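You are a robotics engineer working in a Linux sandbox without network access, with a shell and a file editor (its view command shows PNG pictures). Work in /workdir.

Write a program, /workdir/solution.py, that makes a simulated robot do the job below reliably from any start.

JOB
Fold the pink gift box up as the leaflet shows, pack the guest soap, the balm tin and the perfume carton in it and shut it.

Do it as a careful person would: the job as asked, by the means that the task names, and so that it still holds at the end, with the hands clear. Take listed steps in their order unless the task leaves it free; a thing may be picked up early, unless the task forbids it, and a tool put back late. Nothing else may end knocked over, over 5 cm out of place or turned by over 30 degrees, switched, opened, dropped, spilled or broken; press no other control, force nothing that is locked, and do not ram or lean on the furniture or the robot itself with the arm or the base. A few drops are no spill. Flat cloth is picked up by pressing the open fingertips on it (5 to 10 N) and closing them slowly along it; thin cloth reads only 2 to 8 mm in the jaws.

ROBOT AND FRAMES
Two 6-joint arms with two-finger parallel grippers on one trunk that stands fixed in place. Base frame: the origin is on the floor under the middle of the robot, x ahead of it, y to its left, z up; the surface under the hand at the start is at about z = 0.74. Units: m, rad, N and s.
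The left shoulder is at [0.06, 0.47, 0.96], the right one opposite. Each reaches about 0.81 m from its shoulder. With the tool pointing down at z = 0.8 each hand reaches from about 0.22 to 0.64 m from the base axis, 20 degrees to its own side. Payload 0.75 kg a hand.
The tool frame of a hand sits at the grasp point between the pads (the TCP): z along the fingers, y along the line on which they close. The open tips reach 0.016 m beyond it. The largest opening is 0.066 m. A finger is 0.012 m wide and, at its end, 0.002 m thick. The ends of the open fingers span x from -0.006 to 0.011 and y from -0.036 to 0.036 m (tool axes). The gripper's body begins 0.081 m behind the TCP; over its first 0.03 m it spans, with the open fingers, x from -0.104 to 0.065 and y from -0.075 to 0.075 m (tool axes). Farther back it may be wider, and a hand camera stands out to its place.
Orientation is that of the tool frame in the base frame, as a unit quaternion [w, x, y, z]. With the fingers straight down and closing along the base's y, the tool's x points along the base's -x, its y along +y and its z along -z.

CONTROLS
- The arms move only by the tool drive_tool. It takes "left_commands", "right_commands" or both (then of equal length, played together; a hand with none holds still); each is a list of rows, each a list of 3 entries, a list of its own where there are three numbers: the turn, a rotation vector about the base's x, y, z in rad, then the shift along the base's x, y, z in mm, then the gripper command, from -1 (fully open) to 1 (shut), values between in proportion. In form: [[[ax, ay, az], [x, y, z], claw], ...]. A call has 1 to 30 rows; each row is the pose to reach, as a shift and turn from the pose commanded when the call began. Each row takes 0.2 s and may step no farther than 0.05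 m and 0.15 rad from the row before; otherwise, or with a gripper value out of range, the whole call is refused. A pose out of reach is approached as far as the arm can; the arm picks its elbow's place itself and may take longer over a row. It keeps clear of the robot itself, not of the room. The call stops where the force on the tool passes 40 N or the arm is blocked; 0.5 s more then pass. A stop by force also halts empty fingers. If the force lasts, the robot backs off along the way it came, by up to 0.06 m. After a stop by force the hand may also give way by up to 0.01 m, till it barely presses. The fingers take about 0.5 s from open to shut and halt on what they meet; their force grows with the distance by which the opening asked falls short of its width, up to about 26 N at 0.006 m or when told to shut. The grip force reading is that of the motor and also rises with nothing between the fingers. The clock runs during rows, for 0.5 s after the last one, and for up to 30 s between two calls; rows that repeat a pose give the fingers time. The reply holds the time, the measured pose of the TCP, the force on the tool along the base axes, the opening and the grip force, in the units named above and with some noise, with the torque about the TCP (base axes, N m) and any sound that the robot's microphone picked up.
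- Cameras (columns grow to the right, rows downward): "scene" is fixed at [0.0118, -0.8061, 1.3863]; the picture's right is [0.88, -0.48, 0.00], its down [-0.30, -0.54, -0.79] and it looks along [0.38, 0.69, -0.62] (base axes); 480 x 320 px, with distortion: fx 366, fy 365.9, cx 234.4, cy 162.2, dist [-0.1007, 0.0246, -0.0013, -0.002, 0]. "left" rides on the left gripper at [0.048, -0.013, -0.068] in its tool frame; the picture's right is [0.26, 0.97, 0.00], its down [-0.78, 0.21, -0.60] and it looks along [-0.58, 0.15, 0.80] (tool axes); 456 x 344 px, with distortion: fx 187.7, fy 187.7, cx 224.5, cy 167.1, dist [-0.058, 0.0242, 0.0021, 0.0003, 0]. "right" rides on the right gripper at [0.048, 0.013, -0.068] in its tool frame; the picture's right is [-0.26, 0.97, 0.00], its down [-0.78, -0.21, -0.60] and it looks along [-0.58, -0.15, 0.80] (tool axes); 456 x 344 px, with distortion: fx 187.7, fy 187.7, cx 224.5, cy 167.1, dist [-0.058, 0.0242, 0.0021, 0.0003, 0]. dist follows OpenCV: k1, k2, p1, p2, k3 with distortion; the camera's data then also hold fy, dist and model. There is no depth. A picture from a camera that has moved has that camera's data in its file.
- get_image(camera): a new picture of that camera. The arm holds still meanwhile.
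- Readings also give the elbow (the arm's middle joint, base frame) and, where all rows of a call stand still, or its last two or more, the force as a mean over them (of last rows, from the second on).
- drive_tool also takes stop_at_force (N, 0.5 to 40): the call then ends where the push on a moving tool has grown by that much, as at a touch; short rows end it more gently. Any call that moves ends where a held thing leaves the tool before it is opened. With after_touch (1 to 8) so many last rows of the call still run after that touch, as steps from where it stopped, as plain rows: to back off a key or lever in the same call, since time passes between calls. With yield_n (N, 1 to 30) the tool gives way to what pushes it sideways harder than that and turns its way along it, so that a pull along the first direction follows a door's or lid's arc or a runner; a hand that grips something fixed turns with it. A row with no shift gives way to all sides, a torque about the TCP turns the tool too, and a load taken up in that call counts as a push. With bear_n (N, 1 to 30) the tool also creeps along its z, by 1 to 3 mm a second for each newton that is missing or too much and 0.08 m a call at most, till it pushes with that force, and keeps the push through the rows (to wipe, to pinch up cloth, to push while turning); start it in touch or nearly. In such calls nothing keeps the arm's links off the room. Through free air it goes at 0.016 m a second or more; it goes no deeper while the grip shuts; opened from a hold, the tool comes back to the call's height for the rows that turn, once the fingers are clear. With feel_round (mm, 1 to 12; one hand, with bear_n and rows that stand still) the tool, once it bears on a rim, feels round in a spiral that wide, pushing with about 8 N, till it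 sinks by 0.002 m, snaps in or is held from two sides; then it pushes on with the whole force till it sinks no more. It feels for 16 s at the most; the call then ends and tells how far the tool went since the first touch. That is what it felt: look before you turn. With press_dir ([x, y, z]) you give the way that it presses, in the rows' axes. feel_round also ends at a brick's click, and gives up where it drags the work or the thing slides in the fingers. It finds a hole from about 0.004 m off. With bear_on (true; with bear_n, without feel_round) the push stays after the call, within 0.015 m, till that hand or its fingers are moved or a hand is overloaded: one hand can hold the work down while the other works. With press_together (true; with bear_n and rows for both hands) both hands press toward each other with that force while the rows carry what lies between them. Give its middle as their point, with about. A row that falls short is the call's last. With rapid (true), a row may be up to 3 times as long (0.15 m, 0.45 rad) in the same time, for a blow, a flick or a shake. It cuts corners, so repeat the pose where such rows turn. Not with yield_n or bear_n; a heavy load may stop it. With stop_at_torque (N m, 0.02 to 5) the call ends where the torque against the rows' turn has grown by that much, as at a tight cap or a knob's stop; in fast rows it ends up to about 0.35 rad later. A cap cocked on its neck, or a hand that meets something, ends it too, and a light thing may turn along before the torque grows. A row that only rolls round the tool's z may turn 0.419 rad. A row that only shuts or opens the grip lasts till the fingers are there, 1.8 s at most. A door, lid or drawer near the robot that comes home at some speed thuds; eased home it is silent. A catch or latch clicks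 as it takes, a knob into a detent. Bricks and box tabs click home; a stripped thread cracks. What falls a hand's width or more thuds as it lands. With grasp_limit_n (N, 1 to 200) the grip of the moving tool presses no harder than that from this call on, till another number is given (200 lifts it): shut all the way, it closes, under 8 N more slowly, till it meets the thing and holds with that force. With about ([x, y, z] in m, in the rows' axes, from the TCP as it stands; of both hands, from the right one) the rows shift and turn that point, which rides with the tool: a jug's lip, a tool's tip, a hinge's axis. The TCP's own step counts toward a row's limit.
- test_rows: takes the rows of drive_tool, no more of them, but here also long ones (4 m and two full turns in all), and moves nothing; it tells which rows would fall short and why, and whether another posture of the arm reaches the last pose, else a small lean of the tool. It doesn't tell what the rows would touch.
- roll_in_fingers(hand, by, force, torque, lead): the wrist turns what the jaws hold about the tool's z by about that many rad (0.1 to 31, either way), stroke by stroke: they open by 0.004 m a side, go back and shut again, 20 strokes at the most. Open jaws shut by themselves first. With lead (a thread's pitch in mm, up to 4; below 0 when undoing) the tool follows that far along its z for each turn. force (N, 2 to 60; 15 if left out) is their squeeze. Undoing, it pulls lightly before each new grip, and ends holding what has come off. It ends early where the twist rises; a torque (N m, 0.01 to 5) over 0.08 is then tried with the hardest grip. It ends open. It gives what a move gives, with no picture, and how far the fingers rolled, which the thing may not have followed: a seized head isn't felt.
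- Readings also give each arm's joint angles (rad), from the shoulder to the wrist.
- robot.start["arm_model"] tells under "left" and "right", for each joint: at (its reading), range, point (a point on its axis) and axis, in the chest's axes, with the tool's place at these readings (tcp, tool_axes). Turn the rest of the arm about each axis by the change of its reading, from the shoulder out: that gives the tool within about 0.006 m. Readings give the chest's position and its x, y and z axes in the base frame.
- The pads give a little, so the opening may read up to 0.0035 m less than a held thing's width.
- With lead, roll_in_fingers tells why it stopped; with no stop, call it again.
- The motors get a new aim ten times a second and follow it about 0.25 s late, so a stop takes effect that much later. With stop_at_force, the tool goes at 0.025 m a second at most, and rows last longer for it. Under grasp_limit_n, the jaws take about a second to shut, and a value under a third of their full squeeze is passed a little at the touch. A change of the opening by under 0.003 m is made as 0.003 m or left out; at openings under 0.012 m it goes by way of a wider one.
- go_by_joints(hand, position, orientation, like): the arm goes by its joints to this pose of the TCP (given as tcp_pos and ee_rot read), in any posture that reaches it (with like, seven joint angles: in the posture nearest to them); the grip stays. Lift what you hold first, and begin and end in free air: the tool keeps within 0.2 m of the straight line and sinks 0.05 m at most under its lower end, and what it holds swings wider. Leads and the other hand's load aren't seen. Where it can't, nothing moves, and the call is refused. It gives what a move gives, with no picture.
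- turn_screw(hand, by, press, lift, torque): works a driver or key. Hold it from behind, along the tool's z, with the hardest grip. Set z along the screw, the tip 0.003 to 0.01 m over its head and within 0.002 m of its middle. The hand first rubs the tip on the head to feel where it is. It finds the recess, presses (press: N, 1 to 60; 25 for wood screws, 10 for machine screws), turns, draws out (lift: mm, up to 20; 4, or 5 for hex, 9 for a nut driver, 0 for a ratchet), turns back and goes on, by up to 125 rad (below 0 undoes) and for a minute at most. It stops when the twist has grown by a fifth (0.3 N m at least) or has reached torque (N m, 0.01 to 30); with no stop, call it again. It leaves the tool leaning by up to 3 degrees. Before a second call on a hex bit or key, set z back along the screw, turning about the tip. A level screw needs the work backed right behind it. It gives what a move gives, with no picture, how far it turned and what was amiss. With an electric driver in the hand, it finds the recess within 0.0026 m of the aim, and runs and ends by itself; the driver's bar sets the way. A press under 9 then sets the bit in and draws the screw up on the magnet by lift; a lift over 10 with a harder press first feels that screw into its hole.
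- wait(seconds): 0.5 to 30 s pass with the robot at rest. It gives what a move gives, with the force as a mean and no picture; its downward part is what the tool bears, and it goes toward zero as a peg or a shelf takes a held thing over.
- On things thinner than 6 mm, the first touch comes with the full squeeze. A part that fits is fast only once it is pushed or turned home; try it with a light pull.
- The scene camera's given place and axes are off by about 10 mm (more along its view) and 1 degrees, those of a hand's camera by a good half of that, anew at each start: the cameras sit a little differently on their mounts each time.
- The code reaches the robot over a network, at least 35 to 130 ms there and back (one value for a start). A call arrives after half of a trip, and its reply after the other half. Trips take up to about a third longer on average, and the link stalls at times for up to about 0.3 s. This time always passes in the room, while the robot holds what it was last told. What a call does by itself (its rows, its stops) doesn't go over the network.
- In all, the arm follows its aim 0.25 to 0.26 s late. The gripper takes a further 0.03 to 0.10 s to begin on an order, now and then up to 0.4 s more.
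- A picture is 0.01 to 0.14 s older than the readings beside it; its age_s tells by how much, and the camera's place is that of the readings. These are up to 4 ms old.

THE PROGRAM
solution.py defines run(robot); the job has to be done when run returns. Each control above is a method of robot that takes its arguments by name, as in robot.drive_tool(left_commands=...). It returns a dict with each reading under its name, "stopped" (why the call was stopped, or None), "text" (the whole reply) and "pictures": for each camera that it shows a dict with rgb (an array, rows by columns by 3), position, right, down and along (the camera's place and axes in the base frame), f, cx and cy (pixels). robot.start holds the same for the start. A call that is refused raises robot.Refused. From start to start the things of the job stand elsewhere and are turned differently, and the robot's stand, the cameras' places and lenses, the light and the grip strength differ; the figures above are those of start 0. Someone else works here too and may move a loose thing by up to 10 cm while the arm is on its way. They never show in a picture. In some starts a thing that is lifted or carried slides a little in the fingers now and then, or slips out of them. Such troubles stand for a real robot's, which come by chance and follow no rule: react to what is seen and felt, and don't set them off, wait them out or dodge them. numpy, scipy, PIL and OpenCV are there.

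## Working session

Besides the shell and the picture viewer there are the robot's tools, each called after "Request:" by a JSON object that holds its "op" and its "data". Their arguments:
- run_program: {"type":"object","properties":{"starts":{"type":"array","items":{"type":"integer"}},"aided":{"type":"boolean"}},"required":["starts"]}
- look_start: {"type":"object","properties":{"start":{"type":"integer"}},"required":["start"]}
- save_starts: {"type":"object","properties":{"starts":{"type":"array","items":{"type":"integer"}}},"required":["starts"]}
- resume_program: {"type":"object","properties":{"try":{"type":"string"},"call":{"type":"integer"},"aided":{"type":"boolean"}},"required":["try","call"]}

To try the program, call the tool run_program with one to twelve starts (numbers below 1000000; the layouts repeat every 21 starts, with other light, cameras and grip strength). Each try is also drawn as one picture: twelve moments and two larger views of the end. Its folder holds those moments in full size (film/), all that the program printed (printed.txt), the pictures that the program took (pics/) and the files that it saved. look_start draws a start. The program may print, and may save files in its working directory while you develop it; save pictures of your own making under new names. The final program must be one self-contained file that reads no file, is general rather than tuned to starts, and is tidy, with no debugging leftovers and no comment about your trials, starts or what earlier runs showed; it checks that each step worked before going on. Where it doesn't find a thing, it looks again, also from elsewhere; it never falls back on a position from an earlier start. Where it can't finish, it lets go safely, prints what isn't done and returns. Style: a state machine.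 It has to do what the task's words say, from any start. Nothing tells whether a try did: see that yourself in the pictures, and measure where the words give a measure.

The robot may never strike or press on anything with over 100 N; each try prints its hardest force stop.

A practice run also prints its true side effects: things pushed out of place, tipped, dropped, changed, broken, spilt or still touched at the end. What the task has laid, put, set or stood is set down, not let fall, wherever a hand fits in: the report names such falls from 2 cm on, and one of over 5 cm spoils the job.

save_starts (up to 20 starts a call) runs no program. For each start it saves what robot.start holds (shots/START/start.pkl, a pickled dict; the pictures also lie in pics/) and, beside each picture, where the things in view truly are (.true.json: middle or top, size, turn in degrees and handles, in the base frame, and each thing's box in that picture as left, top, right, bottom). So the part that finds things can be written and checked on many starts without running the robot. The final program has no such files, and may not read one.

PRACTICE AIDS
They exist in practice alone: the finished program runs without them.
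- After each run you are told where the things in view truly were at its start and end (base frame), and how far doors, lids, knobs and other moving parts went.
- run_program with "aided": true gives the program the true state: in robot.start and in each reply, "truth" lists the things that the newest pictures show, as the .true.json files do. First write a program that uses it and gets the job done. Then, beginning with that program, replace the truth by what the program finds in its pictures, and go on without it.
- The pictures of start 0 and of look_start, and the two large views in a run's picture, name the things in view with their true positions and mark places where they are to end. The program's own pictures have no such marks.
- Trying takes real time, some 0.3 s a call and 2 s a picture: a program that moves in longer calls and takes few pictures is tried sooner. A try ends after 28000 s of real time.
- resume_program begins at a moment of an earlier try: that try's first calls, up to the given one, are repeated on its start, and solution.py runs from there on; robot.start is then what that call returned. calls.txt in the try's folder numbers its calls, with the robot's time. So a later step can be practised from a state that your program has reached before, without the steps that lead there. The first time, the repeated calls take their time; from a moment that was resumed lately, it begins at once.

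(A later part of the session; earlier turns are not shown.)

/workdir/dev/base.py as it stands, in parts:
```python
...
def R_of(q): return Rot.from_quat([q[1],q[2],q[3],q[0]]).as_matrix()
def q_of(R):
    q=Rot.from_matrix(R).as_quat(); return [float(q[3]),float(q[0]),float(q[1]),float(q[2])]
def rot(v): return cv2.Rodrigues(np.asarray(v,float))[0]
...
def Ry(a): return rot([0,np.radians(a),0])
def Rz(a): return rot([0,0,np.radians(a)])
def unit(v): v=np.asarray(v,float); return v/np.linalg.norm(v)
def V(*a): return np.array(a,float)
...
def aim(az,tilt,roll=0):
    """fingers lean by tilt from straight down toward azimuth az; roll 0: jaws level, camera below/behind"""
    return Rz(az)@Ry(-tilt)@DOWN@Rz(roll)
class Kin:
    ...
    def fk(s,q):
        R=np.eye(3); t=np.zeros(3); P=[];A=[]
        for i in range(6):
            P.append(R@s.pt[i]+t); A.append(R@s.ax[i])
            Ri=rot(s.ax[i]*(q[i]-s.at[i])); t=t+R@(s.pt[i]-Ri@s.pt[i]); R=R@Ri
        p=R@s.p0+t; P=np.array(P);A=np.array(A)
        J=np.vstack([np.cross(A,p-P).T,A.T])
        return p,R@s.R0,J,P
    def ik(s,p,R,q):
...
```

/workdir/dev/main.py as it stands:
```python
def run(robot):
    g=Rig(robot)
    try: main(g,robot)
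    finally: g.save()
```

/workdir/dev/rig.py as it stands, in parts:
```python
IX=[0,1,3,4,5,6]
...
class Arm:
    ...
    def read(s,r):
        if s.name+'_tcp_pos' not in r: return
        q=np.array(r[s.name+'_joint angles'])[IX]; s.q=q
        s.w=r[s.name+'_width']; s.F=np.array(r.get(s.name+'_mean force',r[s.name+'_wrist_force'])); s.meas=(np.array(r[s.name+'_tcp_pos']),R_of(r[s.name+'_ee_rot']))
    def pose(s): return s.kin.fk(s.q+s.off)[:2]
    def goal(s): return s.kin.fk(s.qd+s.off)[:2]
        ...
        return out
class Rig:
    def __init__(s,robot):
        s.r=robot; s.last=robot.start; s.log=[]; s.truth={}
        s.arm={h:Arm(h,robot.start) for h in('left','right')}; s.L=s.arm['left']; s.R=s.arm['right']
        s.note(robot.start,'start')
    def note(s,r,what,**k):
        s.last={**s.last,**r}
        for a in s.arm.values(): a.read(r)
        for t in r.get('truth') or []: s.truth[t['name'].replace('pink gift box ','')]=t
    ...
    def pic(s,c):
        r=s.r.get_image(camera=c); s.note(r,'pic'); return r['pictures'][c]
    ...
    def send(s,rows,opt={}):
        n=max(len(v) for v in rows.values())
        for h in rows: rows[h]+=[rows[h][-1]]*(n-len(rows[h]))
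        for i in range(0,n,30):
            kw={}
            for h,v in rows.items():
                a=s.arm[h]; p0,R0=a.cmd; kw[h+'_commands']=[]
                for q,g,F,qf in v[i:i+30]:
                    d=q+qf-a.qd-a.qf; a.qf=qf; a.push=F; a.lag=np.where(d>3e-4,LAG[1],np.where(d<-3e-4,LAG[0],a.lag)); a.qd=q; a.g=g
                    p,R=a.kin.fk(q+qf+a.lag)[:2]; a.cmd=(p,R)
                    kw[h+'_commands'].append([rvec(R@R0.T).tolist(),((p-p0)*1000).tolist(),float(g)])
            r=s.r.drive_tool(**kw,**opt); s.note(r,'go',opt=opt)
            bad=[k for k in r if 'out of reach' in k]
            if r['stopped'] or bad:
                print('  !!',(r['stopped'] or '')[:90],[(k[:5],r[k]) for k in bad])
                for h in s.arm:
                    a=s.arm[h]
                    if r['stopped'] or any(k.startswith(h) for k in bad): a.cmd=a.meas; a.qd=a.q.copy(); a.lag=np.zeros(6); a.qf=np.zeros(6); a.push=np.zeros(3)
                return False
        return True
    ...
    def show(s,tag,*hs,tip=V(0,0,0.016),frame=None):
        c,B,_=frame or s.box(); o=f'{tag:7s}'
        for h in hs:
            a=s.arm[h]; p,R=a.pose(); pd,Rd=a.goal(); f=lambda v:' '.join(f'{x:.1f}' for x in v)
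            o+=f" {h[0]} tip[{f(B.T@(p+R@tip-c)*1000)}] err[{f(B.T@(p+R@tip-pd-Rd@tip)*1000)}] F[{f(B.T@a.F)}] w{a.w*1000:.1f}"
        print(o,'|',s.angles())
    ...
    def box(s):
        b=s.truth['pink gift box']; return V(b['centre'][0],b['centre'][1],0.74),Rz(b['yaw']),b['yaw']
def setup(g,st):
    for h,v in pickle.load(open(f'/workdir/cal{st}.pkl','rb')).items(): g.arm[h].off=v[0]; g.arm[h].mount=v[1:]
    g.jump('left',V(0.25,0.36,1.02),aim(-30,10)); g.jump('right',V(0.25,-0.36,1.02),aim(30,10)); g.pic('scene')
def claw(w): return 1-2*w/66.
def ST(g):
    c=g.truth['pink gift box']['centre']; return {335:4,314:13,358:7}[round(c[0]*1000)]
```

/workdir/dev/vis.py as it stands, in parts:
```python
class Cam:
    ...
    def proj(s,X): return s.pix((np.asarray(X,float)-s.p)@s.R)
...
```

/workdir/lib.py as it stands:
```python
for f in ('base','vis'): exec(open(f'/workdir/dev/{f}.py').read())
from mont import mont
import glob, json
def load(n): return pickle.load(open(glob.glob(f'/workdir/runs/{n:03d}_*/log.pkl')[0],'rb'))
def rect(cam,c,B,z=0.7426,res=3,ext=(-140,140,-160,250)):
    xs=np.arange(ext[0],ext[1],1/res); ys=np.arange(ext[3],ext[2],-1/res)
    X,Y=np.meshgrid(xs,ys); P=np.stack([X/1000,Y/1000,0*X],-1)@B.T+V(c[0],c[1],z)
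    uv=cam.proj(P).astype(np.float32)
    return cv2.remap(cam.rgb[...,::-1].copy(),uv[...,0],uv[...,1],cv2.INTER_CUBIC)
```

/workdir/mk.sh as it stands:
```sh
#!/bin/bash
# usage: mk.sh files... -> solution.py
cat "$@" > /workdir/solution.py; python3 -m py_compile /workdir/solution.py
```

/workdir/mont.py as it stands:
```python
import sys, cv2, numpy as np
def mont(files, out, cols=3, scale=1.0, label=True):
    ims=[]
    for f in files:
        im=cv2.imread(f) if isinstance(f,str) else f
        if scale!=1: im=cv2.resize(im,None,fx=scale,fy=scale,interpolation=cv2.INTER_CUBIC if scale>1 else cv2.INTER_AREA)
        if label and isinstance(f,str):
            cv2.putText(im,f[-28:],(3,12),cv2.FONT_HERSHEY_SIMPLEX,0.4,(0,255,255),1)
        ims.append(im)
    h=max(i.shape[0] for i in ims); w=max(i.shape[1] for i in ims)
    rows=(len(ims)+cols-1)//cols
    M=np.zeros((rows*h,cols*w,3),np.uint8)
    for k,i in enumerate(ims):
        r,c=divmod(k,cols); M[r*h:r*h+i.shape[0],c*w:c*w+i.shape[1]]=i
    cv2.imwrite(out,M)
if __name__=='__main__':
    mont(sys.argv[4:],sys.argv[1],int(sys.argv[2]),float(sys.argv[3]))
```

Request:
{"op": "run_program", "data": {"starts": [7], "aided": true}}

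```text
start 7: the program ran to its end; ended at 155 s after 62 calls; force stops 0; side effects: gb box is still touched; picture: runs/020_start7/film.png
truly, at the start (base frame, m): pink gift box middle [0.358, -0.003, 0.741], turned -103.0 degrees; guest soap middle [0.497, 0.285, 0.749], turned 79.0 degrees; pink gift box inside top [0.36, -0.003, 0.743], turned -103.0 degrees; balm tin middle [0.397, 0.256, 0.749], turned 164.0 degrees; perfume carton middle [0.477, -0.241, 0.75], turned -8.0 degrees; pink gift box right side middle [0.335, -0.108, 0.741], turned to 0.0 degrees (shut 90.0, open 0.0); pink gift box right back ear middle [0.41, -0.124, 0.741], turned to 0.0 degrees (shut 90.0, open 0.0); pink gift box right front ear middle [0.258, -0.09, 0.741], turned to -0.0 degrees (shut 90.0, open 0.0); pink gift box back wall middle [0.434, -0.02, 0.741], turned to -0.0 degrees (shut 90.0, open 0.0); pink gift box front wall middle [0.283, 0.014, 0.741], turned to -0.0 degrees (shut 90.0, open 0.0); pink gift box wall top middle [0.26, 0.019, 0.741], turned to -0.0 degrees (shut 90.0, open 0.0); pink gift box right lid wing middle [0.485, -0.13, 0.741], turned to 0.0 degrees (shut 90.0, open 0.0); pink gift box inner wall middle [0.237, 0.024, 0.741], turned to 0.0 degrees (shut 90.0, open 0.0); pink gift box lid middle [0.504, -0.035, 0.741], turned to -0.0 degrees (shut 90.0, open 0.0); pink gift box left side middle [0.382, 0.102, 0.741], turned to 0.0 degrees (shut 90.0, open 0.0); pink gift box left back ear middle [0.456, 0.085, 0.741], turned to 0.0 degrees (shut 90.0, open 0.0)
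truly, at the end (base frame, m): pink gift box middle [0.32, 0.005, 0.741], turned -73.0 degrees; guest soap middle [0.497, 0.285, 0.749], turned 79.0 degrees; pink gift box inside top [0.322, 0.005, 0.743], turned -73.0 degrees; balm tin middle [0.397, 0.256, 0.749], turned 164.0 degrees; perfume carton middle [0.477, -0.241, 0.75], turned -8.0 degrees; pink gift box right side middle [0.348, -0.085, 0.761], turned to 69.8 degrees (shut 90.0, open 0.0); pink gift box right front ear middle [0.279, -0.084, 0.768], turned to 60.3 degrees (shut 90.0, open 0.0); pink gift box right back ear middle [0.4, -0.046, 0.768], turned to 69.5 degrees (shut 90.0, open 0.0); pink gift box front wall middle [0.246, -0.018, 0.742], turned to 0.0 degrees (shut 90.0, open 0.0); pink gift box back wall middle [0.394, 0.028, 0.742], turned to 0.0 degrees (shut 90.0, open 0.0); pink gift box left side middle [0.288, 0.107, 0.742], turned to 2.3 degrees (shut 90.0, open 0.0); pink gift box wall top middle [0.223, -0.026, 0.742], turned to -0.0 degrees (shut 90.0, open 0.0); pink gift box left back ear middle [0.361, 0.13, 0.742], turned to 0.3 degrees (shut 90.0, open 0.0); pink gift box inner wall middle [0.201, -0.033, 0.742], turned to 0.0 degrees (shut 90.0, open 0.0); pink gift box left front ear middle [0.213, 0.083, 0.742], turned to 0.2 degrees (shut 90.0, open 0.0); pink gift box right lid wing middle [0.494, -0.042, 0.742], turned to 0.0 degrees (shut 90.0, open 0.0)
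truly, parts that move: pink gift box right side turns from 90 (shut) to 0 (open) degrees: 0 at the start, 0 to 137.5 on the way, 69.8 at the end; pink gift box right back ear turns from 90 (shut) to 0 (open) degrees: 0 at the start, -4.2 to 136.1 on the way, 69.5 at the end; pink gift box right front ear turns from 90 (shut) to 0 (open) degrees: -0 at the start, -4.3 to 101.7 on the way, 60.3 at the end; pink gift box back wall turns from 90 (shut) to 0 (open) degrees: -0 at the start, -0.1 to 0.5 on the way, 0 at the end; pink gift box front wall turns from 90 (shut) to 0 (open) degrees: -0 at the start, -0 to 0.2 on the way, 0 at the end; pink gift box wall top turns from 90 (shut) to 0 (open) degrees: -0 at the start, -0 to -0 on the way, -0 at the end; pink gift box right lid wing turns from 90 (shut) to 0 (open) degrees: 0 at the start, 0 to 0 on the way, 0 at the end; pink gift box inner wall turns from 90 (shut) to 0 (open) degrees: 0 at the start, 0 to 0 on the way, 0 at the end
drag    | (353,3,2) -92 t0 
shut    r tip[82.1 -0.4 3.0] err[1.6 -0.4 -0.0] F[10.4 -6.7 25.3] w43.5 | (353,3,1) -92 t0 
lift    r tip[83.5 -0.4 2.7] err[3.0 -0.4 -0.3] F[11.7 -6.9 24.9] w42.3 | (353,3,1) -92 t0 RS=24
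rel     | (354,6,2) -92 t0 RS=5
shut    r tip[73.9 -1.2 3.2] err[1.4 -1.2 0.2] F[8.6 -5.3 24.5] w52.2 | (354,6,1) -92 t0 RS=6
lift    r tip[73.4 -2.1 2.6] err[0.9 -2.1 -0.4] F[11.7 -6.7 25.5] w49.5 | (354,6,1) -92 t0 RS=40
rel     | (355,8,2) -92 t0 RS=12
push    r tip[116.5 2.0 1.2] err[-1.3 2.0 1.2] F[5.4 -1.3 3.7] w59.0 | (355,9,1) -92 t0 RS=16
to138   r tip[68.2 0.8 20.3] err[3.2 0.8 0.4] F[14.4 -6.8 10.8] w59.7 | (355,9,1) -92 t0 RBE=-4 RFE=-4 RS=138
off     | (355,9,1) -92 t0 RS=70
pinch   r tip[89.5 -92.9 24.1] err[-0.8 1.4 1.0] F[7.7 -3.6 2.0] w2.0 | (355,9,1) -92 t0 RS=80
  !! stopped in row 28 (right hand): the arm was blocked (hand on the other arm); the commanded []
ear130  r tip[47.3 -51.0 29.9] err[0.0 0.0 -0.0] F[-1.3 0.2 3.0] w2.0 | (352,10,1) -95 t0 RFE=102 RS=80
off     | (360,12,2) -92 t0 LS=1 RFE=61 RS=70
pinch   r tip[87.6 99.1 32.0] err[-2.7 4.8 8.8] F[8.5 -7.5 1.6] w2.0 | (359,18,2) -91 t0 LS=1 RFE=61 RS=77
ear160  r tip[72.8 18.5 33.8] err[-3.7 3.7 8.2] F[-8.2 6.2 -3.8] w2.0 | (338,-15,2) -69 t0 LS=1 RBE=136 RFE=60 RS=85
off     | (314,4,2) -70 t0 LS=1 RBE=70 RFE=60 RS=70
shut    l tip[-84.2 1.3 1.9] err[-3.7 1.3 -1.1] F[-9.8 -1.0 13.9] w45.0 | (320,12,1) -71 t0 LS=1 RBE=70 RFE=60 RS=70
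lift    l tip[-81.3 0.6 -1.3] err[-0.8 0.6 -4.3] F[-6.1 -0.6 5.7] w30.5 | (319,12,1) -72 t0 LS=2 RBE=70 RFE=60 RS=70
rel     | (320,8,2) -72 t0 LS=2 RBE=70 RFE=60 RS=70
shut    l tip[-74.6 -0.1 1.4] err[-2.1 -0.1 -1.6] F[-5.0 -0.5 11.4] w50.3 | (319,10,1) -72 t0 LS=2 RBE=70 RFE=60 RS=70
lift    l tip[-71.8 -0.4 -2.9] err[0.7 -0.4 -5.9] F[-7.0 -1.2 6.5] w30.2 | (318,12,1) -73 t0 LS=2 RBE=70 RFE=60 RS=70
rel     | (320,5,2) -73 t0 LS=2 RBE=70 RFE=60 RS=70
push    l tip[-108.4 -0.7 9.6] err[9.4 -0.7 9.6] F[-6.4 -1.6 3.0] w60.5 | (320,5,1) -73 t0 LS=2 RBE=70 RFE=60 RS=70
to148   l tip[-57.7 1.1 21.0] err[4.3 1.1 5.1] F[-7.4 -2.0 1.6] w60.5 | (320,5,1) -73 t0 LS=2 RBE=70 RFE=60 RS=70
  !!  [('left ', "row 7 (row 7: the arm can't take that pose from this posture; short by 0.009 m and 0.035 rad)")]
off     | (320,5,1) -73 t0 LS=2 RBE=70 RFE=60 RS=70
```

```bash
cd /workdir && cat > t.py <<'E'
from lib import *
import matplotlib; matplotlib.use('Agg'); import matplotlib.pyplot as plt
E
python3 t.py 2>&1 | tail -1; cat > t.py <<'E'
from lib import *
np.set_printoptions(precision=1,suppress=True,linewidth=200)
for f in ('020_start7','018_start13','014_start4'):
  L=pickle.load(open(f'runs/{f}/log.pkl','rb'))
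  for h in('left','right'):
    K=Kin(L[0]['r']['arm_model'][h],V(0,0,0.96)); A=[];B=[]
    for i,l in enumerate(L):
        if l['what']!='go' or l['r']['stopped']: continue
        r=l['r']; J=K.fk(l['q'][h])[2]; tau=-J.T@np.r_[r[h+'_wrist_force'],r[h+'_torque']]; d=l['qc'][h]-l['q'][h]; A.append(d);B.append(tau)
        if f[:3]=='020' and l['opt'].get('grasp_limit_n')==8 and l['w'][h]>0.02: print(i,h,d*1000,tau,(l['qd'][h]-l['q'][h])*1000)
    A=np.array(A);B=np.array(B); P=np.array([np.polyfit(A[:,j],B[:,j],1) for j in range(6)])
    print(f,h,'kp',P[:,0],'zero',-P[:,1]/P[:,0]*1000,'rms',np.array([np.std(B[:,j]-np.polyval(P[j],A[:,j])) for j in range(6)]))
E
python3 t.py
```

```text
ModuleNotFoundError: No module named 'matplotlib'
45 left [ -1.5  18.7  14.7  31.6 -33.6 -28.6] [ 0.2  4.  -1.4  0.  -1.7  0.1] [ -4.5  -7.4  15.4  27.2 -39.6 -32.6]
51 left [ -5.8  17.1  16.2  32.8 -28.4 -33.5] [ 0.   3.8  0.8 -0.1 -0.7 -0. ] [ -8.8  -9.3  16.8  28.4 -34.1 -37.5]
020_start7 left kp [ 46.9 181.7  49.5   0.1   3.8   0.1] zero [  -7.2  -12.4  -26.2  768.8 -149.8 -159.4] rms [0.6 2.9 2.7 0.2 1.1 0.2]
11 right [ 2.8 27.9  4.7 -0.5 -7.5  0.2] [ 0.4  9.7  1.5 -0.2 -1.6 -0. ] [ -0.2  -1.2   3.9   5.4 -13.1  -3.8]
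17 right [ 4.8 30.2  0.8 -2.1 -3.2 12. ] [ 0.2 10.4  2.8 -0.2 -1.3  0.1] [ 1.8  0.7 -0.2 -5.4 -8.6  7.9]
020_start7 right kp [ 74.2 165.9 168.6   8.7   6.    6.5] zero [ -2.2 -15.7  -3.1   6.8 -38.4   3.5] rms [0.5 1.9 1.6 0.2 1.4 0.1]
018_start13 left kp [-136.4  280.5  276.   -11.1  152.3    9.1] zero [ -4.8 -16.6  -7.4   5.4  -0.3  -1.2] rms [0.4 0.9 0.4 0.1 0.4 0. ]
018_start13 right kp [ -6.8  56.3 204.9   5.   43.   -0.7] zero [ 23.7  -0.3  -6.6  -2.9  -6.3 -11.5] rms [0.3 0.7 1.  0.2 0.9 0. ]
014_start4 left kp [-142.6  330.1  272.7    3.7  145.5   -2.3] zero [ 6.6 -4.4 -9.7 10.   3.1 -8.9] rms [0.3 3.4 2.  0.  0.7 0. ]
014_start4 right kp [ 62.7 137.8 188.7   7.4 119.9  -2.2] zero [ -0.6 -12.4  -4.1  -7.6   4.6  -2.4] rms [0.5 1.3 0.8 0.4 1.1 0. ]
```

```bash
cd /workdir
cat > t.py <<'E'
from lib import *
ims=[]
for st,h in ((0,'left'),(0,'right'),(9,'left'),(2,'right'),(13,'right'),(5,'left'),(17,'left'),(20,'right')):
  L0=pickle.load(open(f'shots/{st}/start.pkl','rb')); cam=Cam(L0['pictures']['scene']); Rt=R_of(L0[h+'_ee_rot']); p=np.array(L0[h+'_tcp_pos'])
  g=(255*(cam.rgb[...,::-1]/255)**0.5).astype(np.uint8); u=cam.proj(p+Rt@V(0,0,-0.1)); k=np.linalg.norm(cam.p-p+V(0,0,-.1))/cam.f[0]*1400
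  M=np.array([[k,0,200-k*u[0]],[0,k,200-k*u[1]]]); im=cv2.warpAffine(g,M,(400,400),flags=cv2.INTER_CUBIC)
  for z in(-.081,-.111):
    Q=np.array([(-.104,-.075,z),(.065,-.075,z),(.065,.075,z),(-.104,.075,z)]); cv2.polylines(im,[((cam.proj(Q@Rt.T+p)-u)*k+200).astype(np.int32)],True,(0,255,255))
  ims.append(im)
mont(ims,'view/a.png',4)
L=pickle.load(open(f'runs/020_start7/log.pkl','rb'))
for l in L:
    if l['r'].get('stopped'): print(l['r']['text'][:400]); print([k for k in l['r']])
E
python3 t.py
```

```text
clock: 79.9
left_tcp_pos: [0.3498, 0.064, 0.7629]
left_ee_rot: [0.217, 0.451, 0.853, -0.146]
left_wrist_force: [-1.1, 1.1, 5.9]
left_torque: [0.1, 0.21, -0.11]
left_width: 0.0
left_finger_force: 19.1
left_joint angles: [0.92, 0.597, 0.0, 1.895, 0.562, 0.148, -0.59]
left_elbow: [0.192, 0.297, 1.1749]
right_tcp_pos: [0.3015, -0.0345, 0.7855]
right_ee_rot: [0.067, -0.632, 0.77, 0.055]
right_wrist_for
['stopped', 'text', 'clock', 'left_tcp_pos', 'left_ee_rot', 'left_wrist_force', 'left_torque', 'left_width', 'left_finger_force', 'left_joint angles', 'left_elbow', 'right_tcp_pos', 'right_ee_rot', 'right_wrist_force', 'right_torque', 'right_width', 'right_finger_force', 'right_joint angles', 'right_elbow', "right joints allow a turn about the tool's z of", 'chest position', 'chest axes', 'stops so far', 'stopped in row 28 (right hand)', 'truth', 'pictures']
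```

View /workdir/view/a.png

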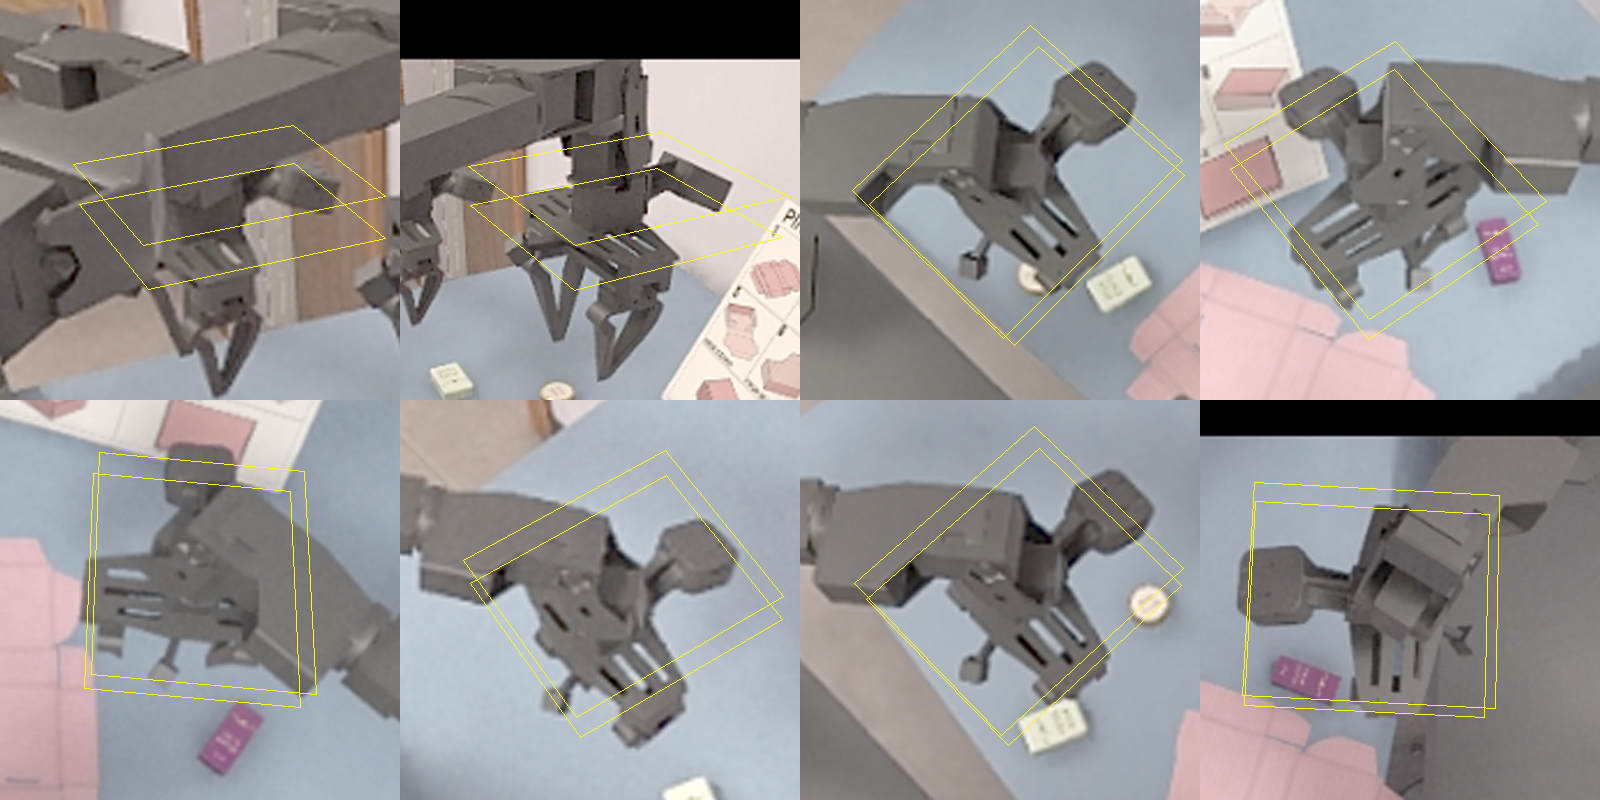

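```bash
cd /workdir
python3 - <<'E'
s=open('/workdir/dev/rig.py').read()
s=s.replace("class Rig:",'''def balls(a,q,g):
    p,R,_,P=a.kin.fk(q+a.off); w=(1-g)*16.5; k=13 if a.name=='right' else -13
    B=np.array([(0,y,-80,28) for y in(-48,-24,0,24,48)]+[(-5,0,-115,38),(0,0,-160,35),(0,0,-200,42),(-88,0,-110,32),(-50,0,-118,15),(50,k,-72,15)]+[(x,s*(w+y),z,r) for s in(1,-1) for x,y,z,r in((5,7,-15,12),(7,10,-42,19))])/1000
    return np.vstack([B[:,:3]@R.T+p,P[3]]),np.r_[B[:,3],0.04]
class Rig:''')
s=s.replace("        for i in range(0,n,30):\n",'''        cl=[]
        for i in range(n):
            (A,ra),(B,rb)=[balls(a,*(rows[h][i][:2] if h in rows else (a.qd,a.g))) for h,a in s.arm.items()]
            X=np.vstack([A,B]); r=np.r_[ra,rb]
            cl.append([(np.linalg.norm(A[:,None]-B,axis=2)-ra[:,None]-rb).min(),(np.hypot(np.maximum(X[:,0]-.177,0),np.maximum(X[:,2]-.833,0))-r).min(),(X[:,2]-r)[r>.0125].min()-.74])
        cl=np.min(cl,0)*1000; wr=min(abs(x[0][4]) for v in rows.values() for x in v); dq=max(np.abs(np.diff([s.arm[h].qd]+[x[0] for x in v],axis=0)).max() for h,v in rows.items())
        if cl.min()<12 or dq>.35: print('  CLEAR hand/platform/table',cl.round(),'wrist',round(wr,2),'dq',round(dq,2),[f.name+str(f.lineno) for f in __import__('traceback').extract_stack()[-5:-3]])
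        for i in range(0,n,30):
''')
s=s.replace("if r['stopped'] or any(k.startswith(h) for k in bad): a.cmd","if r['stopped'] and (h in rows or 'force' in r['stopped']) or any(k.startswith(h) for k in bad): a.cmd")
open('/workdir/dev/rig.py','w').write(s)
E
cat > dev/ops.py <<'E'
HAND={1:'right',-1:'left'}
UP=V(0,0,1)
def cs(a): return np.cos(np.radians(a)),np.sin(np.radians(a))
class Ops:
    def __init__(o,g): o.g=g; o.look(); o.quiet=False
    def look(o): o.c,o.B,o.yaw=o.g.box()
    def W(o,s,p,ori,w=0,F=(0,0,0),fin=0):
        """p tip in box mm; ori=(az,tilt,roll,lat) in box frame, roll mirrored by hand; fin +1 leading, -1 trailing finger"""
        az,t,r,lat=(*ori,0)[:4]; R=o.B@aim(az,t,r*s)@Ry(lat)
        tip=V(2.5-5*np.sign(lat),s*fin*(w/2+1),16.5)/1000; o.tip=tip
        return (o.c+o.B@V(*p)/1000-R@tip,R,claw(w),o.B@V(*F))
    def go(o,s,way,step=0.02,tag=None,**k):
        r=o.g.go(step=step,**{HAND[s]:way},**k)
        if tag and not o.quiet: o.g.show(tag,HAND[s],tip=o.tip,frame=(o.c,o.B,0))
        if not r: raise SystemExit
    def tipat(o,s):
        p,R=o.g.arm[HAND[s]].pose(); return (o.B.T@(p+R@o.tip-o.c))*1000
    def up(o,s,dz):
        p,R=o.g.arm[HAND[s]].goal(); o.go(s,[(p,R),(p+V(0,0,dz/1000),R)])
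    def away(o,s):
        p,R=o.g.arm[HAND[s]].goal(); o.go(s,[(p,R),(V(p[0],p[1],max(p[2],0.84)),R),(V(0.33,-s*0.25,0.87),aim(90*s,15,90*s))],0.03); o.look()
    def hold(o,s,p,az,tilt=30,f=25):
        ori=(az,tilt,90); W=lambda z,f=0:o.W(s,(*p,z),ori,F=(0,0,-f))
        o.go(s,W(75)); o.go(s,[W(4),W(4,f)],0.012)
    def drag(o,c,yaw):
        o.look(); c0=o.c.copy(); y0=o.yaw; way={}
        for s in(1,-1):
            R=aim(75*s,25,90*s); P=lambda t:c0+(c-c0)*t+Rz(y0+(yaw-y0)*t)@V(s*0.075,0,0.004)-R@V(0,0,0.016)
            o.g.go(**{HAND[s]:(P(0)+V(0,0,0.03),R,1)})
            way[HAND[s]]=[(P(0),R,1),(P(0),R,1,V(0,0,-7))]+[(P(t),R,1,V(0,0,-7)+4.5*unit(P(t)-P(t-0.01))) for t in np.linspace(0,1,11)]+[(P(1),R,1,V(0,0,-7)),(P(1),R,1),(P(1)+V(0,0,0.05),R,1)]
        o.g.go(step=0.01,**way); o.g.show('drag'); o.look()
    def prise(o,s,h,az,depth,lat=0,stages=((6,22),(14,26)),S=8,N=20):
        d=V(*cs(az),0)
        for k,(inset,lift) in enumerate(stages):
            w=min(depth+inset+8,66); A=lambda z,t,w,n=0:o.W(s,V(*h,z)+inset*d,(az,t,90,lat),w,(0,0,-n),1)
            shut=lambda x:(x[0],x[1],1,x[3]); t0=np.degrees(2.8/(depth+inset))
            o.go(s,[A(70,t0,w),A(20,t0,w)][k>0:]); o.go(s,[A(3,t0,w),A(3,t0,w,N)],0.008)
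            x=shut(A(3,t0,depth+inset-1,N)); o.go(s,[x]*4,0.002,'shut',opt=dict(grasp_limit_n=S))
            w1=max(o.g.arm[HAND[s]].w*1000,depth)
            o.go(s,[shut(A(3,t,w1,N)) for t in np.linspace(t0,t0-lift,8)],0.01,'lift')
            o.go(s,[shut(A(3,t0-5,w1,N))]); w=min(66,w1+7); o.go(s,[A(3,t0-5,w,N)]*3+[A(3,t0-5,w),A(25,t0,w)],opt=dict(grasp_limit_n=200)); o.look()
        o.g.show('prised'); o.go(s,[A(70,t0,w),o.W(s,V(*h,70)-(depth+10)*d,(az,42,90),60,fin=-1)])
    def rim(o,s,h,az,depth,am):
        d=-V(*cs(az),0); W=lambda r,z,fr=0,fz=0,t=42:o.W(s,V(*h,z)+r*d,(az,t,90),60,fr*d+fz*UP,-1)
        def arc(a,f):
            c,n=cs(a); r=depth*0.7; return W(r*c+2*n,1.5+r*n-2*c,-f*n,f*c,np.interp(a,[0,50,110],[42,42,25]))
        o.go(s,[W(depth+6,15)]); o.go(s,[W(depth+4,0),W(depth+4,0,0,-2),W(depth-10,0,-3,-1)],0.005,'push')
        way=[arc(a,1.5+a/60) for a in np.linspace(20,am,12)]
        o.go(s,way,0.008,'to%d'%am)
        o.go(s,[x[:3] for x in way[::-1]][:-2]+[W(depth+10,70)],0.015); o.g.show('off')
    def ear(o,s,sx,e,al,bm):
        def W(b,w,al=80,rho=22,r=41):
            c,n=cs(al); u=V(c,0,n); nn=V(-n,0,c)
            cb,sb=cs(b); d=V(0,e,0)*cb+nn*sb
            return o.W(s,V(sx,1,1)*(V(86.5,e*53.3,1.5)+rho*u+r*d),(90+90*sx,min(90-al,12),s*sx*e*(90-b)),w)
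        o.go(s,[W(0,30,al,65),W(0,30,al)]); o.go(s,[W(0,0,al)]*3+[W(0,0)],tag='pinch',opt=dict(grasp_limit_n=20))
        o.go(s,[W(b,0) for b in np.linspace(0,bm,10)],0.012,'ear%d'%bm)
        br=0.57*(bm-15)
        o.go(s,[W(b,0) for b in np.linspace(bm,br,5)])
        o.go(s,[W(br,24)]*3+[W(br,24,rho=70)],opt=dict(grasp_limit_n=200)); o.g.show('off'); o.look()
    def carry(o,s,sx,al,c,yaw):
        cc,n=cs(al); W=lambda rho,w,dz=0:o.W(s,V(sx*(86.5+rho*cc),20,1.5+rho*n+dz),(90+90*sx,10,90),w)
        o.go(s,[W(70,30),W(22,30)]); o.go(s,[W(22,0)]*3,tag='pinch'); way=[]; c0=o.c;y0=o.yaw
        for t in np.linspace(0,1,12): o.c=c0+(c-c0)*t; o.B=Rz(y0+(yaw-y0)*t); way.append(W(22,0,3))
        o.go(s,way+[W(22,0)],tag='carry'); o.go(s,[W(22,30)]*3+[W(70,30)]); o.g.show('carried'); o.look()
    def chain(o,th,s3=28):
        y,z=-56.5,1.5; a=0
        for t,l in zip(th,(41.3,6.7,s3)): a+=t; c,n=cs(a); y-=l*c; z+=l*n
        return V(0,y,z),V(0,n,c)
    def curl(o,s):
        W=lambda p,F=(0,0,0):o.W(s,p,(90,42,90),60,F,-1); e=-142.5
        o.go(s,[W((0,e-6,15))]); o.go(s,[W((0,e-4,0)),W((0,e-4,0),(0,0,-2)),W((0,e+12,0),(0,3,-1))],0.005,'push')
        def at(th,f): p,n=o.chain(th,24); return W(p-2.5*n,f*n)
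        o.go(s,[at((8,5,13),.5),at((30,15,15),1),at((42,25,22),1.5)],0.008,'c1')
        o.go(s,[at((45,45,42),3)],0.008,'c2'); o.go(s,[at((32,62,58),4)],0.008,'c3'); o.go(s,[at((15,88,84),5)],0.008,'c4')
        o.go(s,[at((28,58,55),0),at((25,30,30),0),W((0,-125,30))],0.015,'off')
    def roll(o,s):
        def push(a,f): c,n=cs(a); N=V(0,n,c); return o.W(s,V(0,-56.5-21*c,1.5+21*n)-2.5*N,(90,52,90),64,f*N,-1)
        o.go(s,[o.W(s,(0,-112,3),(90,52,90),64,fin=-1),push(20,1),push(40,3),push(60,4)],0.008,'p60')
        o.go(s,[push(75,5),push(88,6)],0.008,'p88'); o.g.pic('right'); o.g.pic('left')
        for ph in (-30,-10,10,30,50,70,90):
            c,n=cs(ph); A=V(0,-59,22); B=V(0,-52+22*c+2.5*n,43-22*n+2.5*c); d=B-A
            o.go(s,[o.W(s,A,(90,max(np.degrees(np.arctan2(d[2],d[1])),0),90),np.linalg.norm(d)-3,(0,5,-3),-1)]*2,0.005,'f%d'%ph)
            if 'sound' in o.g.log[-1]['r']['text']: print([l for l in o.g.log[-1]['r']['text'].split('\n') if 'sound' in l])
        o.go(s,[o.W(s,(0,-53,21),(90,0,90),0,(0,5,0))]*3,tag='pinch')
        print(o.g.log[-1]['r'].keys())
        o.go(s,[o.W(s,(0,-53,21),(90,0,90),45)]*3+[o.W(s,(0,-53,90),(90,0,90),45)],tag='open')
E
cat > dev/e8.py <<'E'
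def main(g,robot):
    setup(g,ST(g)); o=Ops(g); o.drag(V(0.335,0,0.74),-88); o.quiet=True
    if hasattr(robot,'put'): robot.put(0.335,0,-90)
    for s in (1,-1):
        o.away(-s); az=90+90*s
        o.prise(s,(86.5*s,0),az,41.3); o.hold(-s,(-40*s,0),az+180); o.rim(s,(86.5*s,0),az,41.3,140 if s>0 else 150)
        al=g.truth[HAND[s]+' side']['now']
        if al<50: return
        o.ear(s,s,-1,al,150); o.ear(s,s,1,al,160)
    o.away(1); o.quiet=False; o.carry(-1,-1,al,V(0.36,-0.04,0.74),0)
    if hasattr(robot,'put'): robot.put(0.36,-0.04,0)
    o.away(-1); o.prise(1,(0,-104.5),90,38); o.hold(-1,(0,40),-90,40); o.curl(1); o.roll(1)
    g.pic('right'); g.pic('left')
E
cat > dry.py <<'E'
import pickle,runpy,sys,copy,os,numpy as np
S=runpy.run_path('/workdir/solution.py'); globals().update({k:v for k,v in S.items() if k[0]!='_'})
class Fake:
    def __init__(s):
        import json,glob
        s.start=pickle.load(open('/workdir/shots/7/start.pkl','rb')); s.T=json.load(open(glob.glob('/workdir/shots/7/pics/*scene.true.json')[0]))['things']; s.start['truth']=s.T
        for t in s.T:
            if t['name'].endswith(' side'): t['now']=70
        s.k={h:Kin(s.start['arm_model'][h],V(0,0,.96)) for h in('left','right')}; s.r=dict(s.start); s.r['stopped']=None; s.r['text']=''
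    def put(s,x,y,yaw): b=[t for t in s.T if t['name']=='pink gift box'][0]; b['centre']=[x,y,.741]; b['yaw']=yaw
    def to(s,h,p,R,q=None):
        q,e=s.k[h].ik(p,R,np.array(q or s.r[h+'_joint angles'])[IX]); s.r[h+'_joint angles']=np.insert(q,2,0).tolist(); s.r[h+'_tcp_pos']=p; s.r[h+'_ee_rot']=q_of(R)
    def go_by_joints(s,hand,position,orientation,like): s.to(hand,np.array(position),R_of(orientation),like); return dict(s.r)
    def drive_tool(s,**k):
        for h in s.k:
            p,R=np.array(s.r[h+'_tcp_pos']),R_of(s.r[h+'_ee_rot'])
            for a,b,g in k.get(h+'_commands',[]): s.to(h,p+np.array(b)/1000,rot(a)@R); s.r[h+'_width']=(1-g)*.033
        return dict(s.r)
    def get_image(s,camera): return dict(s.r)
    def wait(s,seconds): return dict(s.r)
os.chdir('/tmp'); run(Fake())
E
./mk.sh dev/base.py dev/rig.py dev/ops.py dev/e8.py dev/main.py; python3 dry.py 2>&1 | grep -v '|'
```

```text
  CLEAR hand/platform/table [10. 19. 31.] wrist 0.55 dq 0.1 ['main230', 'ear191']
  CLEAR hand/platform/table [10. 29. 31.] wrist 0.68 dq 0.07 ['main230', 'ear193']
  CLEAR hand/platform/table [ 9. 76. 31.] wrist 0.74 dq 0.08 ['main230', 'ear191']
  CLEAR hand/platform/table [ 9. 76. 31.] wrist 0.74 dq 0.09 ['main230', 'ear193']
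  CLEAR hand/platform/table [10. 19. 31.] wrist 0.54 dq 0.1 ['main230', 'ear191']
  CLEAR hand/platform/table [10. 29. 31.] wrist 0.68 dq 0.07 ['main230', 'ear193']
  CLEAR hand/platform/table [ 9. 76. 31.] wrist 0.73 dq 0.08 ['main230', 'ear191']
  CLEAR hand/platform/table [ 9. 76. 31.] wrist 0.73 dq 0.09 ['main230', 'ear193']
  CLEAR hand/platform/table [157.   2.  59.] wrist 0.62 dq 0.11 ['main231', 'carry199']
  CLEAR hand/platform/table [145.   2.  56.] wrist 0.96 dq 0.03 ['main231', 'carry199']
dict_keys(['stopped', 'text', 'clock', 'left_tcp_pos', 'left_ee_rot', 'left_wrist_force', 'left_torque', 'left_width', 'left_finger_force', 'left_joint angles', 'left_elbow', 'right_tcp_pos', 'right_ee_rot', 'right_wrist_force', 'right_torque', 'right_width', 'right_finger_force', 'right_joint angles', 'right_elbow', 'chest position', 'chest axes', 'pictures', 'arm_model', 'truth'])
```

```bash
cd /workdir && sed -i 's/o.hold(-s,(-40\*s,0),az+180)/o.hold(-s,(-38*s,0),az+180,36)/; s/V(0.36,-0.04/V(0.38,-0.04/; s/put(0.36/put(0.38/' dev/e8.py && sed -i 's/(90+90\*sx,10,90),w)/(90+90*sx,6,90),w)/' dev/ops.py && ./mk.sh dev/base.py dev/rig.py dev/ops.py dev/e8.py dev/main.py; python3 dry.py 2>&1 | grep -v '|' | cut -c1-150
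```

```text
dict_keys(['stopped', 'text', 'clock', 'left_tcp_pos', 'left_ee_rot', 'left_wrist_force', 'left_torque', 'left_width', 'left_finger_force', 'left_join
```

Request:
{"op": "run_program", "data": {"starts": [7], "aided": true}}

```text
start 7: the program crashed; ended at 16 s after 6 calls; force stops 0; side effects: none; picture: runs/021_start7/film.png
truly, at the start (base frame, m): pink gift box middle [0.358, -0.003, 0.741], turned -103.0 degrees; guest soap middle [0.497, 0.285, 0.749], turned 79.0 degrees; pink gift box inside top [0.36, -0.003, 0.743], turned -103.0 degrees; balm tin middle [0.397, 0.256, 0.749], turned 164.0 degrees; perfume carton middle [0.477, -0.241, 0.75], turned -8.0 degrees; pink gift box right side middle [0.335, -0.108, 0.741], turned to 0.0 degrees (shut 90.0, open 0.0); pink gift box right back ear middle [0.41, -0.124, 0.741], turned to 0.0 degrees (shut 90.0, open 0.0); pink gift box right front ear middle [0.258, -0.09, 0.741], turned to -0.0 degrees (shut 90.0, open 0.0); pink gift box back wall middle [0.434, -0.02, 0.741], turned to -0.0 degrees (shut 90.0, open 0.0); pink gift box front wall middle [0.283, 0.014, 0.741], turned to -0.0 degrees (shut 90.0, open 0.0); pink gift box wall top middle [0.26, 0.019, 0.741], turned to -0.0 degrees (shut 90.0, open 0.0); pink gift box right lid wing middle [0.485, -0.13, 0.741], turned to 0.0 degrees (shut 90.0, open 0.0); pink gift box inner wall middle [0.237, 0.024, 0.741], turned to 0.0 degrees (shut 90.0, open 0.0); pink gift box lid middle [0.504, -0.035, 0.741], turned to -0.0 degrees (shut 90.0, open 0.0); pink gift box left side middle [0.382, 0.102, 0.741], turned to 0.0 degrees (shut 90.0, open 0.0); pink gift box left back ear middle [0.456, 0.085, 0.741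], turned to 0.0 degrees (shut 90.0, open 0.0)
truly, at the end (base frame, m): pink gift box middle [0.326, 0.0, 0.742], turned -97.0 degrees; guest soap middle [0.497, 0.285, 0.749], turned 79.0 degrees; pink gift box inside top [0.327, -0.001, 0.743], turned -97.0 degrees; balm tin middle [0.397, 0.256, 0.749], turned 164.0 degrees; perfume carton middle [0.477, -0.241, 0.75], turned -8.0 degrees; pink gift box left side middle [0.339, 0.106, 0.742], turned to 0.0 degrees (shut 90.0, open 0.0); pink gift box right side middle [0.312, -0.107, 0.742], turned to 0.0 degrees (shut 90.0, open 0.0); pink gift box right back ear middle [0.388, -0.116, 0.742], turned to 0.0 degrees (shut 90.0, open 0.0); pink gift box left front ear middle [0.261, 0.116, 0.742], turned to 0.0 degrees (shut 90.0, open 0.0); pink gift box left back ear middle [0.415, 0.096, 0.742], turned to 0.0 degrees (shut 90.0, open 0.0); pink gift box back wall middle [0.402, -0.01, 0.741], turned to -0.0 degrees (shut 90.0, open 0.0); pink gift box right front ear middle [0.234, -0.096, 0.742], turned to 0.0 degrees (shut 90.0, open 0.0); pink gift box front wall middle [0.249, 0.01, 0.742], turned to 0.0 degrees (shut 90.0, open 0.0); pink gift box wall top middle [0.225, 0.013, 0.742], turned to -0.0 degrees (shut 90.0, open 0.0); pink gift box right lid wing middle [0.463, -0.116, 0.742], turned to 0.0 degrees (shut 90.0, open 0.0); pink gift box inner wall middle [0.202, 0.016, 0.742], turned to -0.0 degrees (shut 90.0, open 0.0)
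truly, parts that move: pink gift box right side turns from 90 (shut) to 0 (open) degrees: 0 at the start, 0 to 0 on the way, 0 at the end; pink gift box right back ear turns from 90 (shut) to 0 (open) degrees: 0 at the start, 0 to 0 on the way, 0 at the end; pink gift box right front ear turns from 90 (shut) to 0 (open) degrees: -0 at the start, -0 to -0 on the way, 0 at the end; pink gift box back wall turns from 90 (shut) to 0 (open) degrees: -0 at the start, -0 to -0 on the way, -0 at the end; pink gift box front wall turns from 90 (shut) to 0 (open) degrees: -0 at the start, -0 to -0 on the way, 0 at the end; pink gift box wall top turns from 90 (shut) to 0 (open) degrees: -0 at the start, -0 to -0 on the way, -0 at the end; pink gift box right lid wing turns from 90 (shut) to 0 (open) degrees: 0 at the start, 0 to 0 on the way, 0 at the end; pink gift box inner wall turns from 90 (shut) to 0 (open) degrees: 0 at the start, 0 to 0 on the way, -0 at the end
drag    | (326,0,2) -97 t0 
Traceback (most recent call last):
  File "solution.py", line 237, in run
    try: main(g,robot)
         ~~~~^^^^^^^^^
  File "solution.py", line 224, in main
    if hasattr(robot,'put'): robot.put(0.335,0,-90)
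                             ~~~~~~~~~^^^^^^^^^^^^^
TypeError: Robot.__getattr__.<locals>.call() takes 0 positional arguments but 3 were given
```

```bash
cd /workdir && sed -i "s/hasattr(robot,'put')/type(robot).__name__=='Fake'/; s/V(0.335,0,0.74),-88/V(0.342,0,0.74),-84/" dev/e8.py && ./mk.sh dev/base.py dev/rig.py dev/ops.py dev/e8.py dev/main.py
```

```text
(no output)
```

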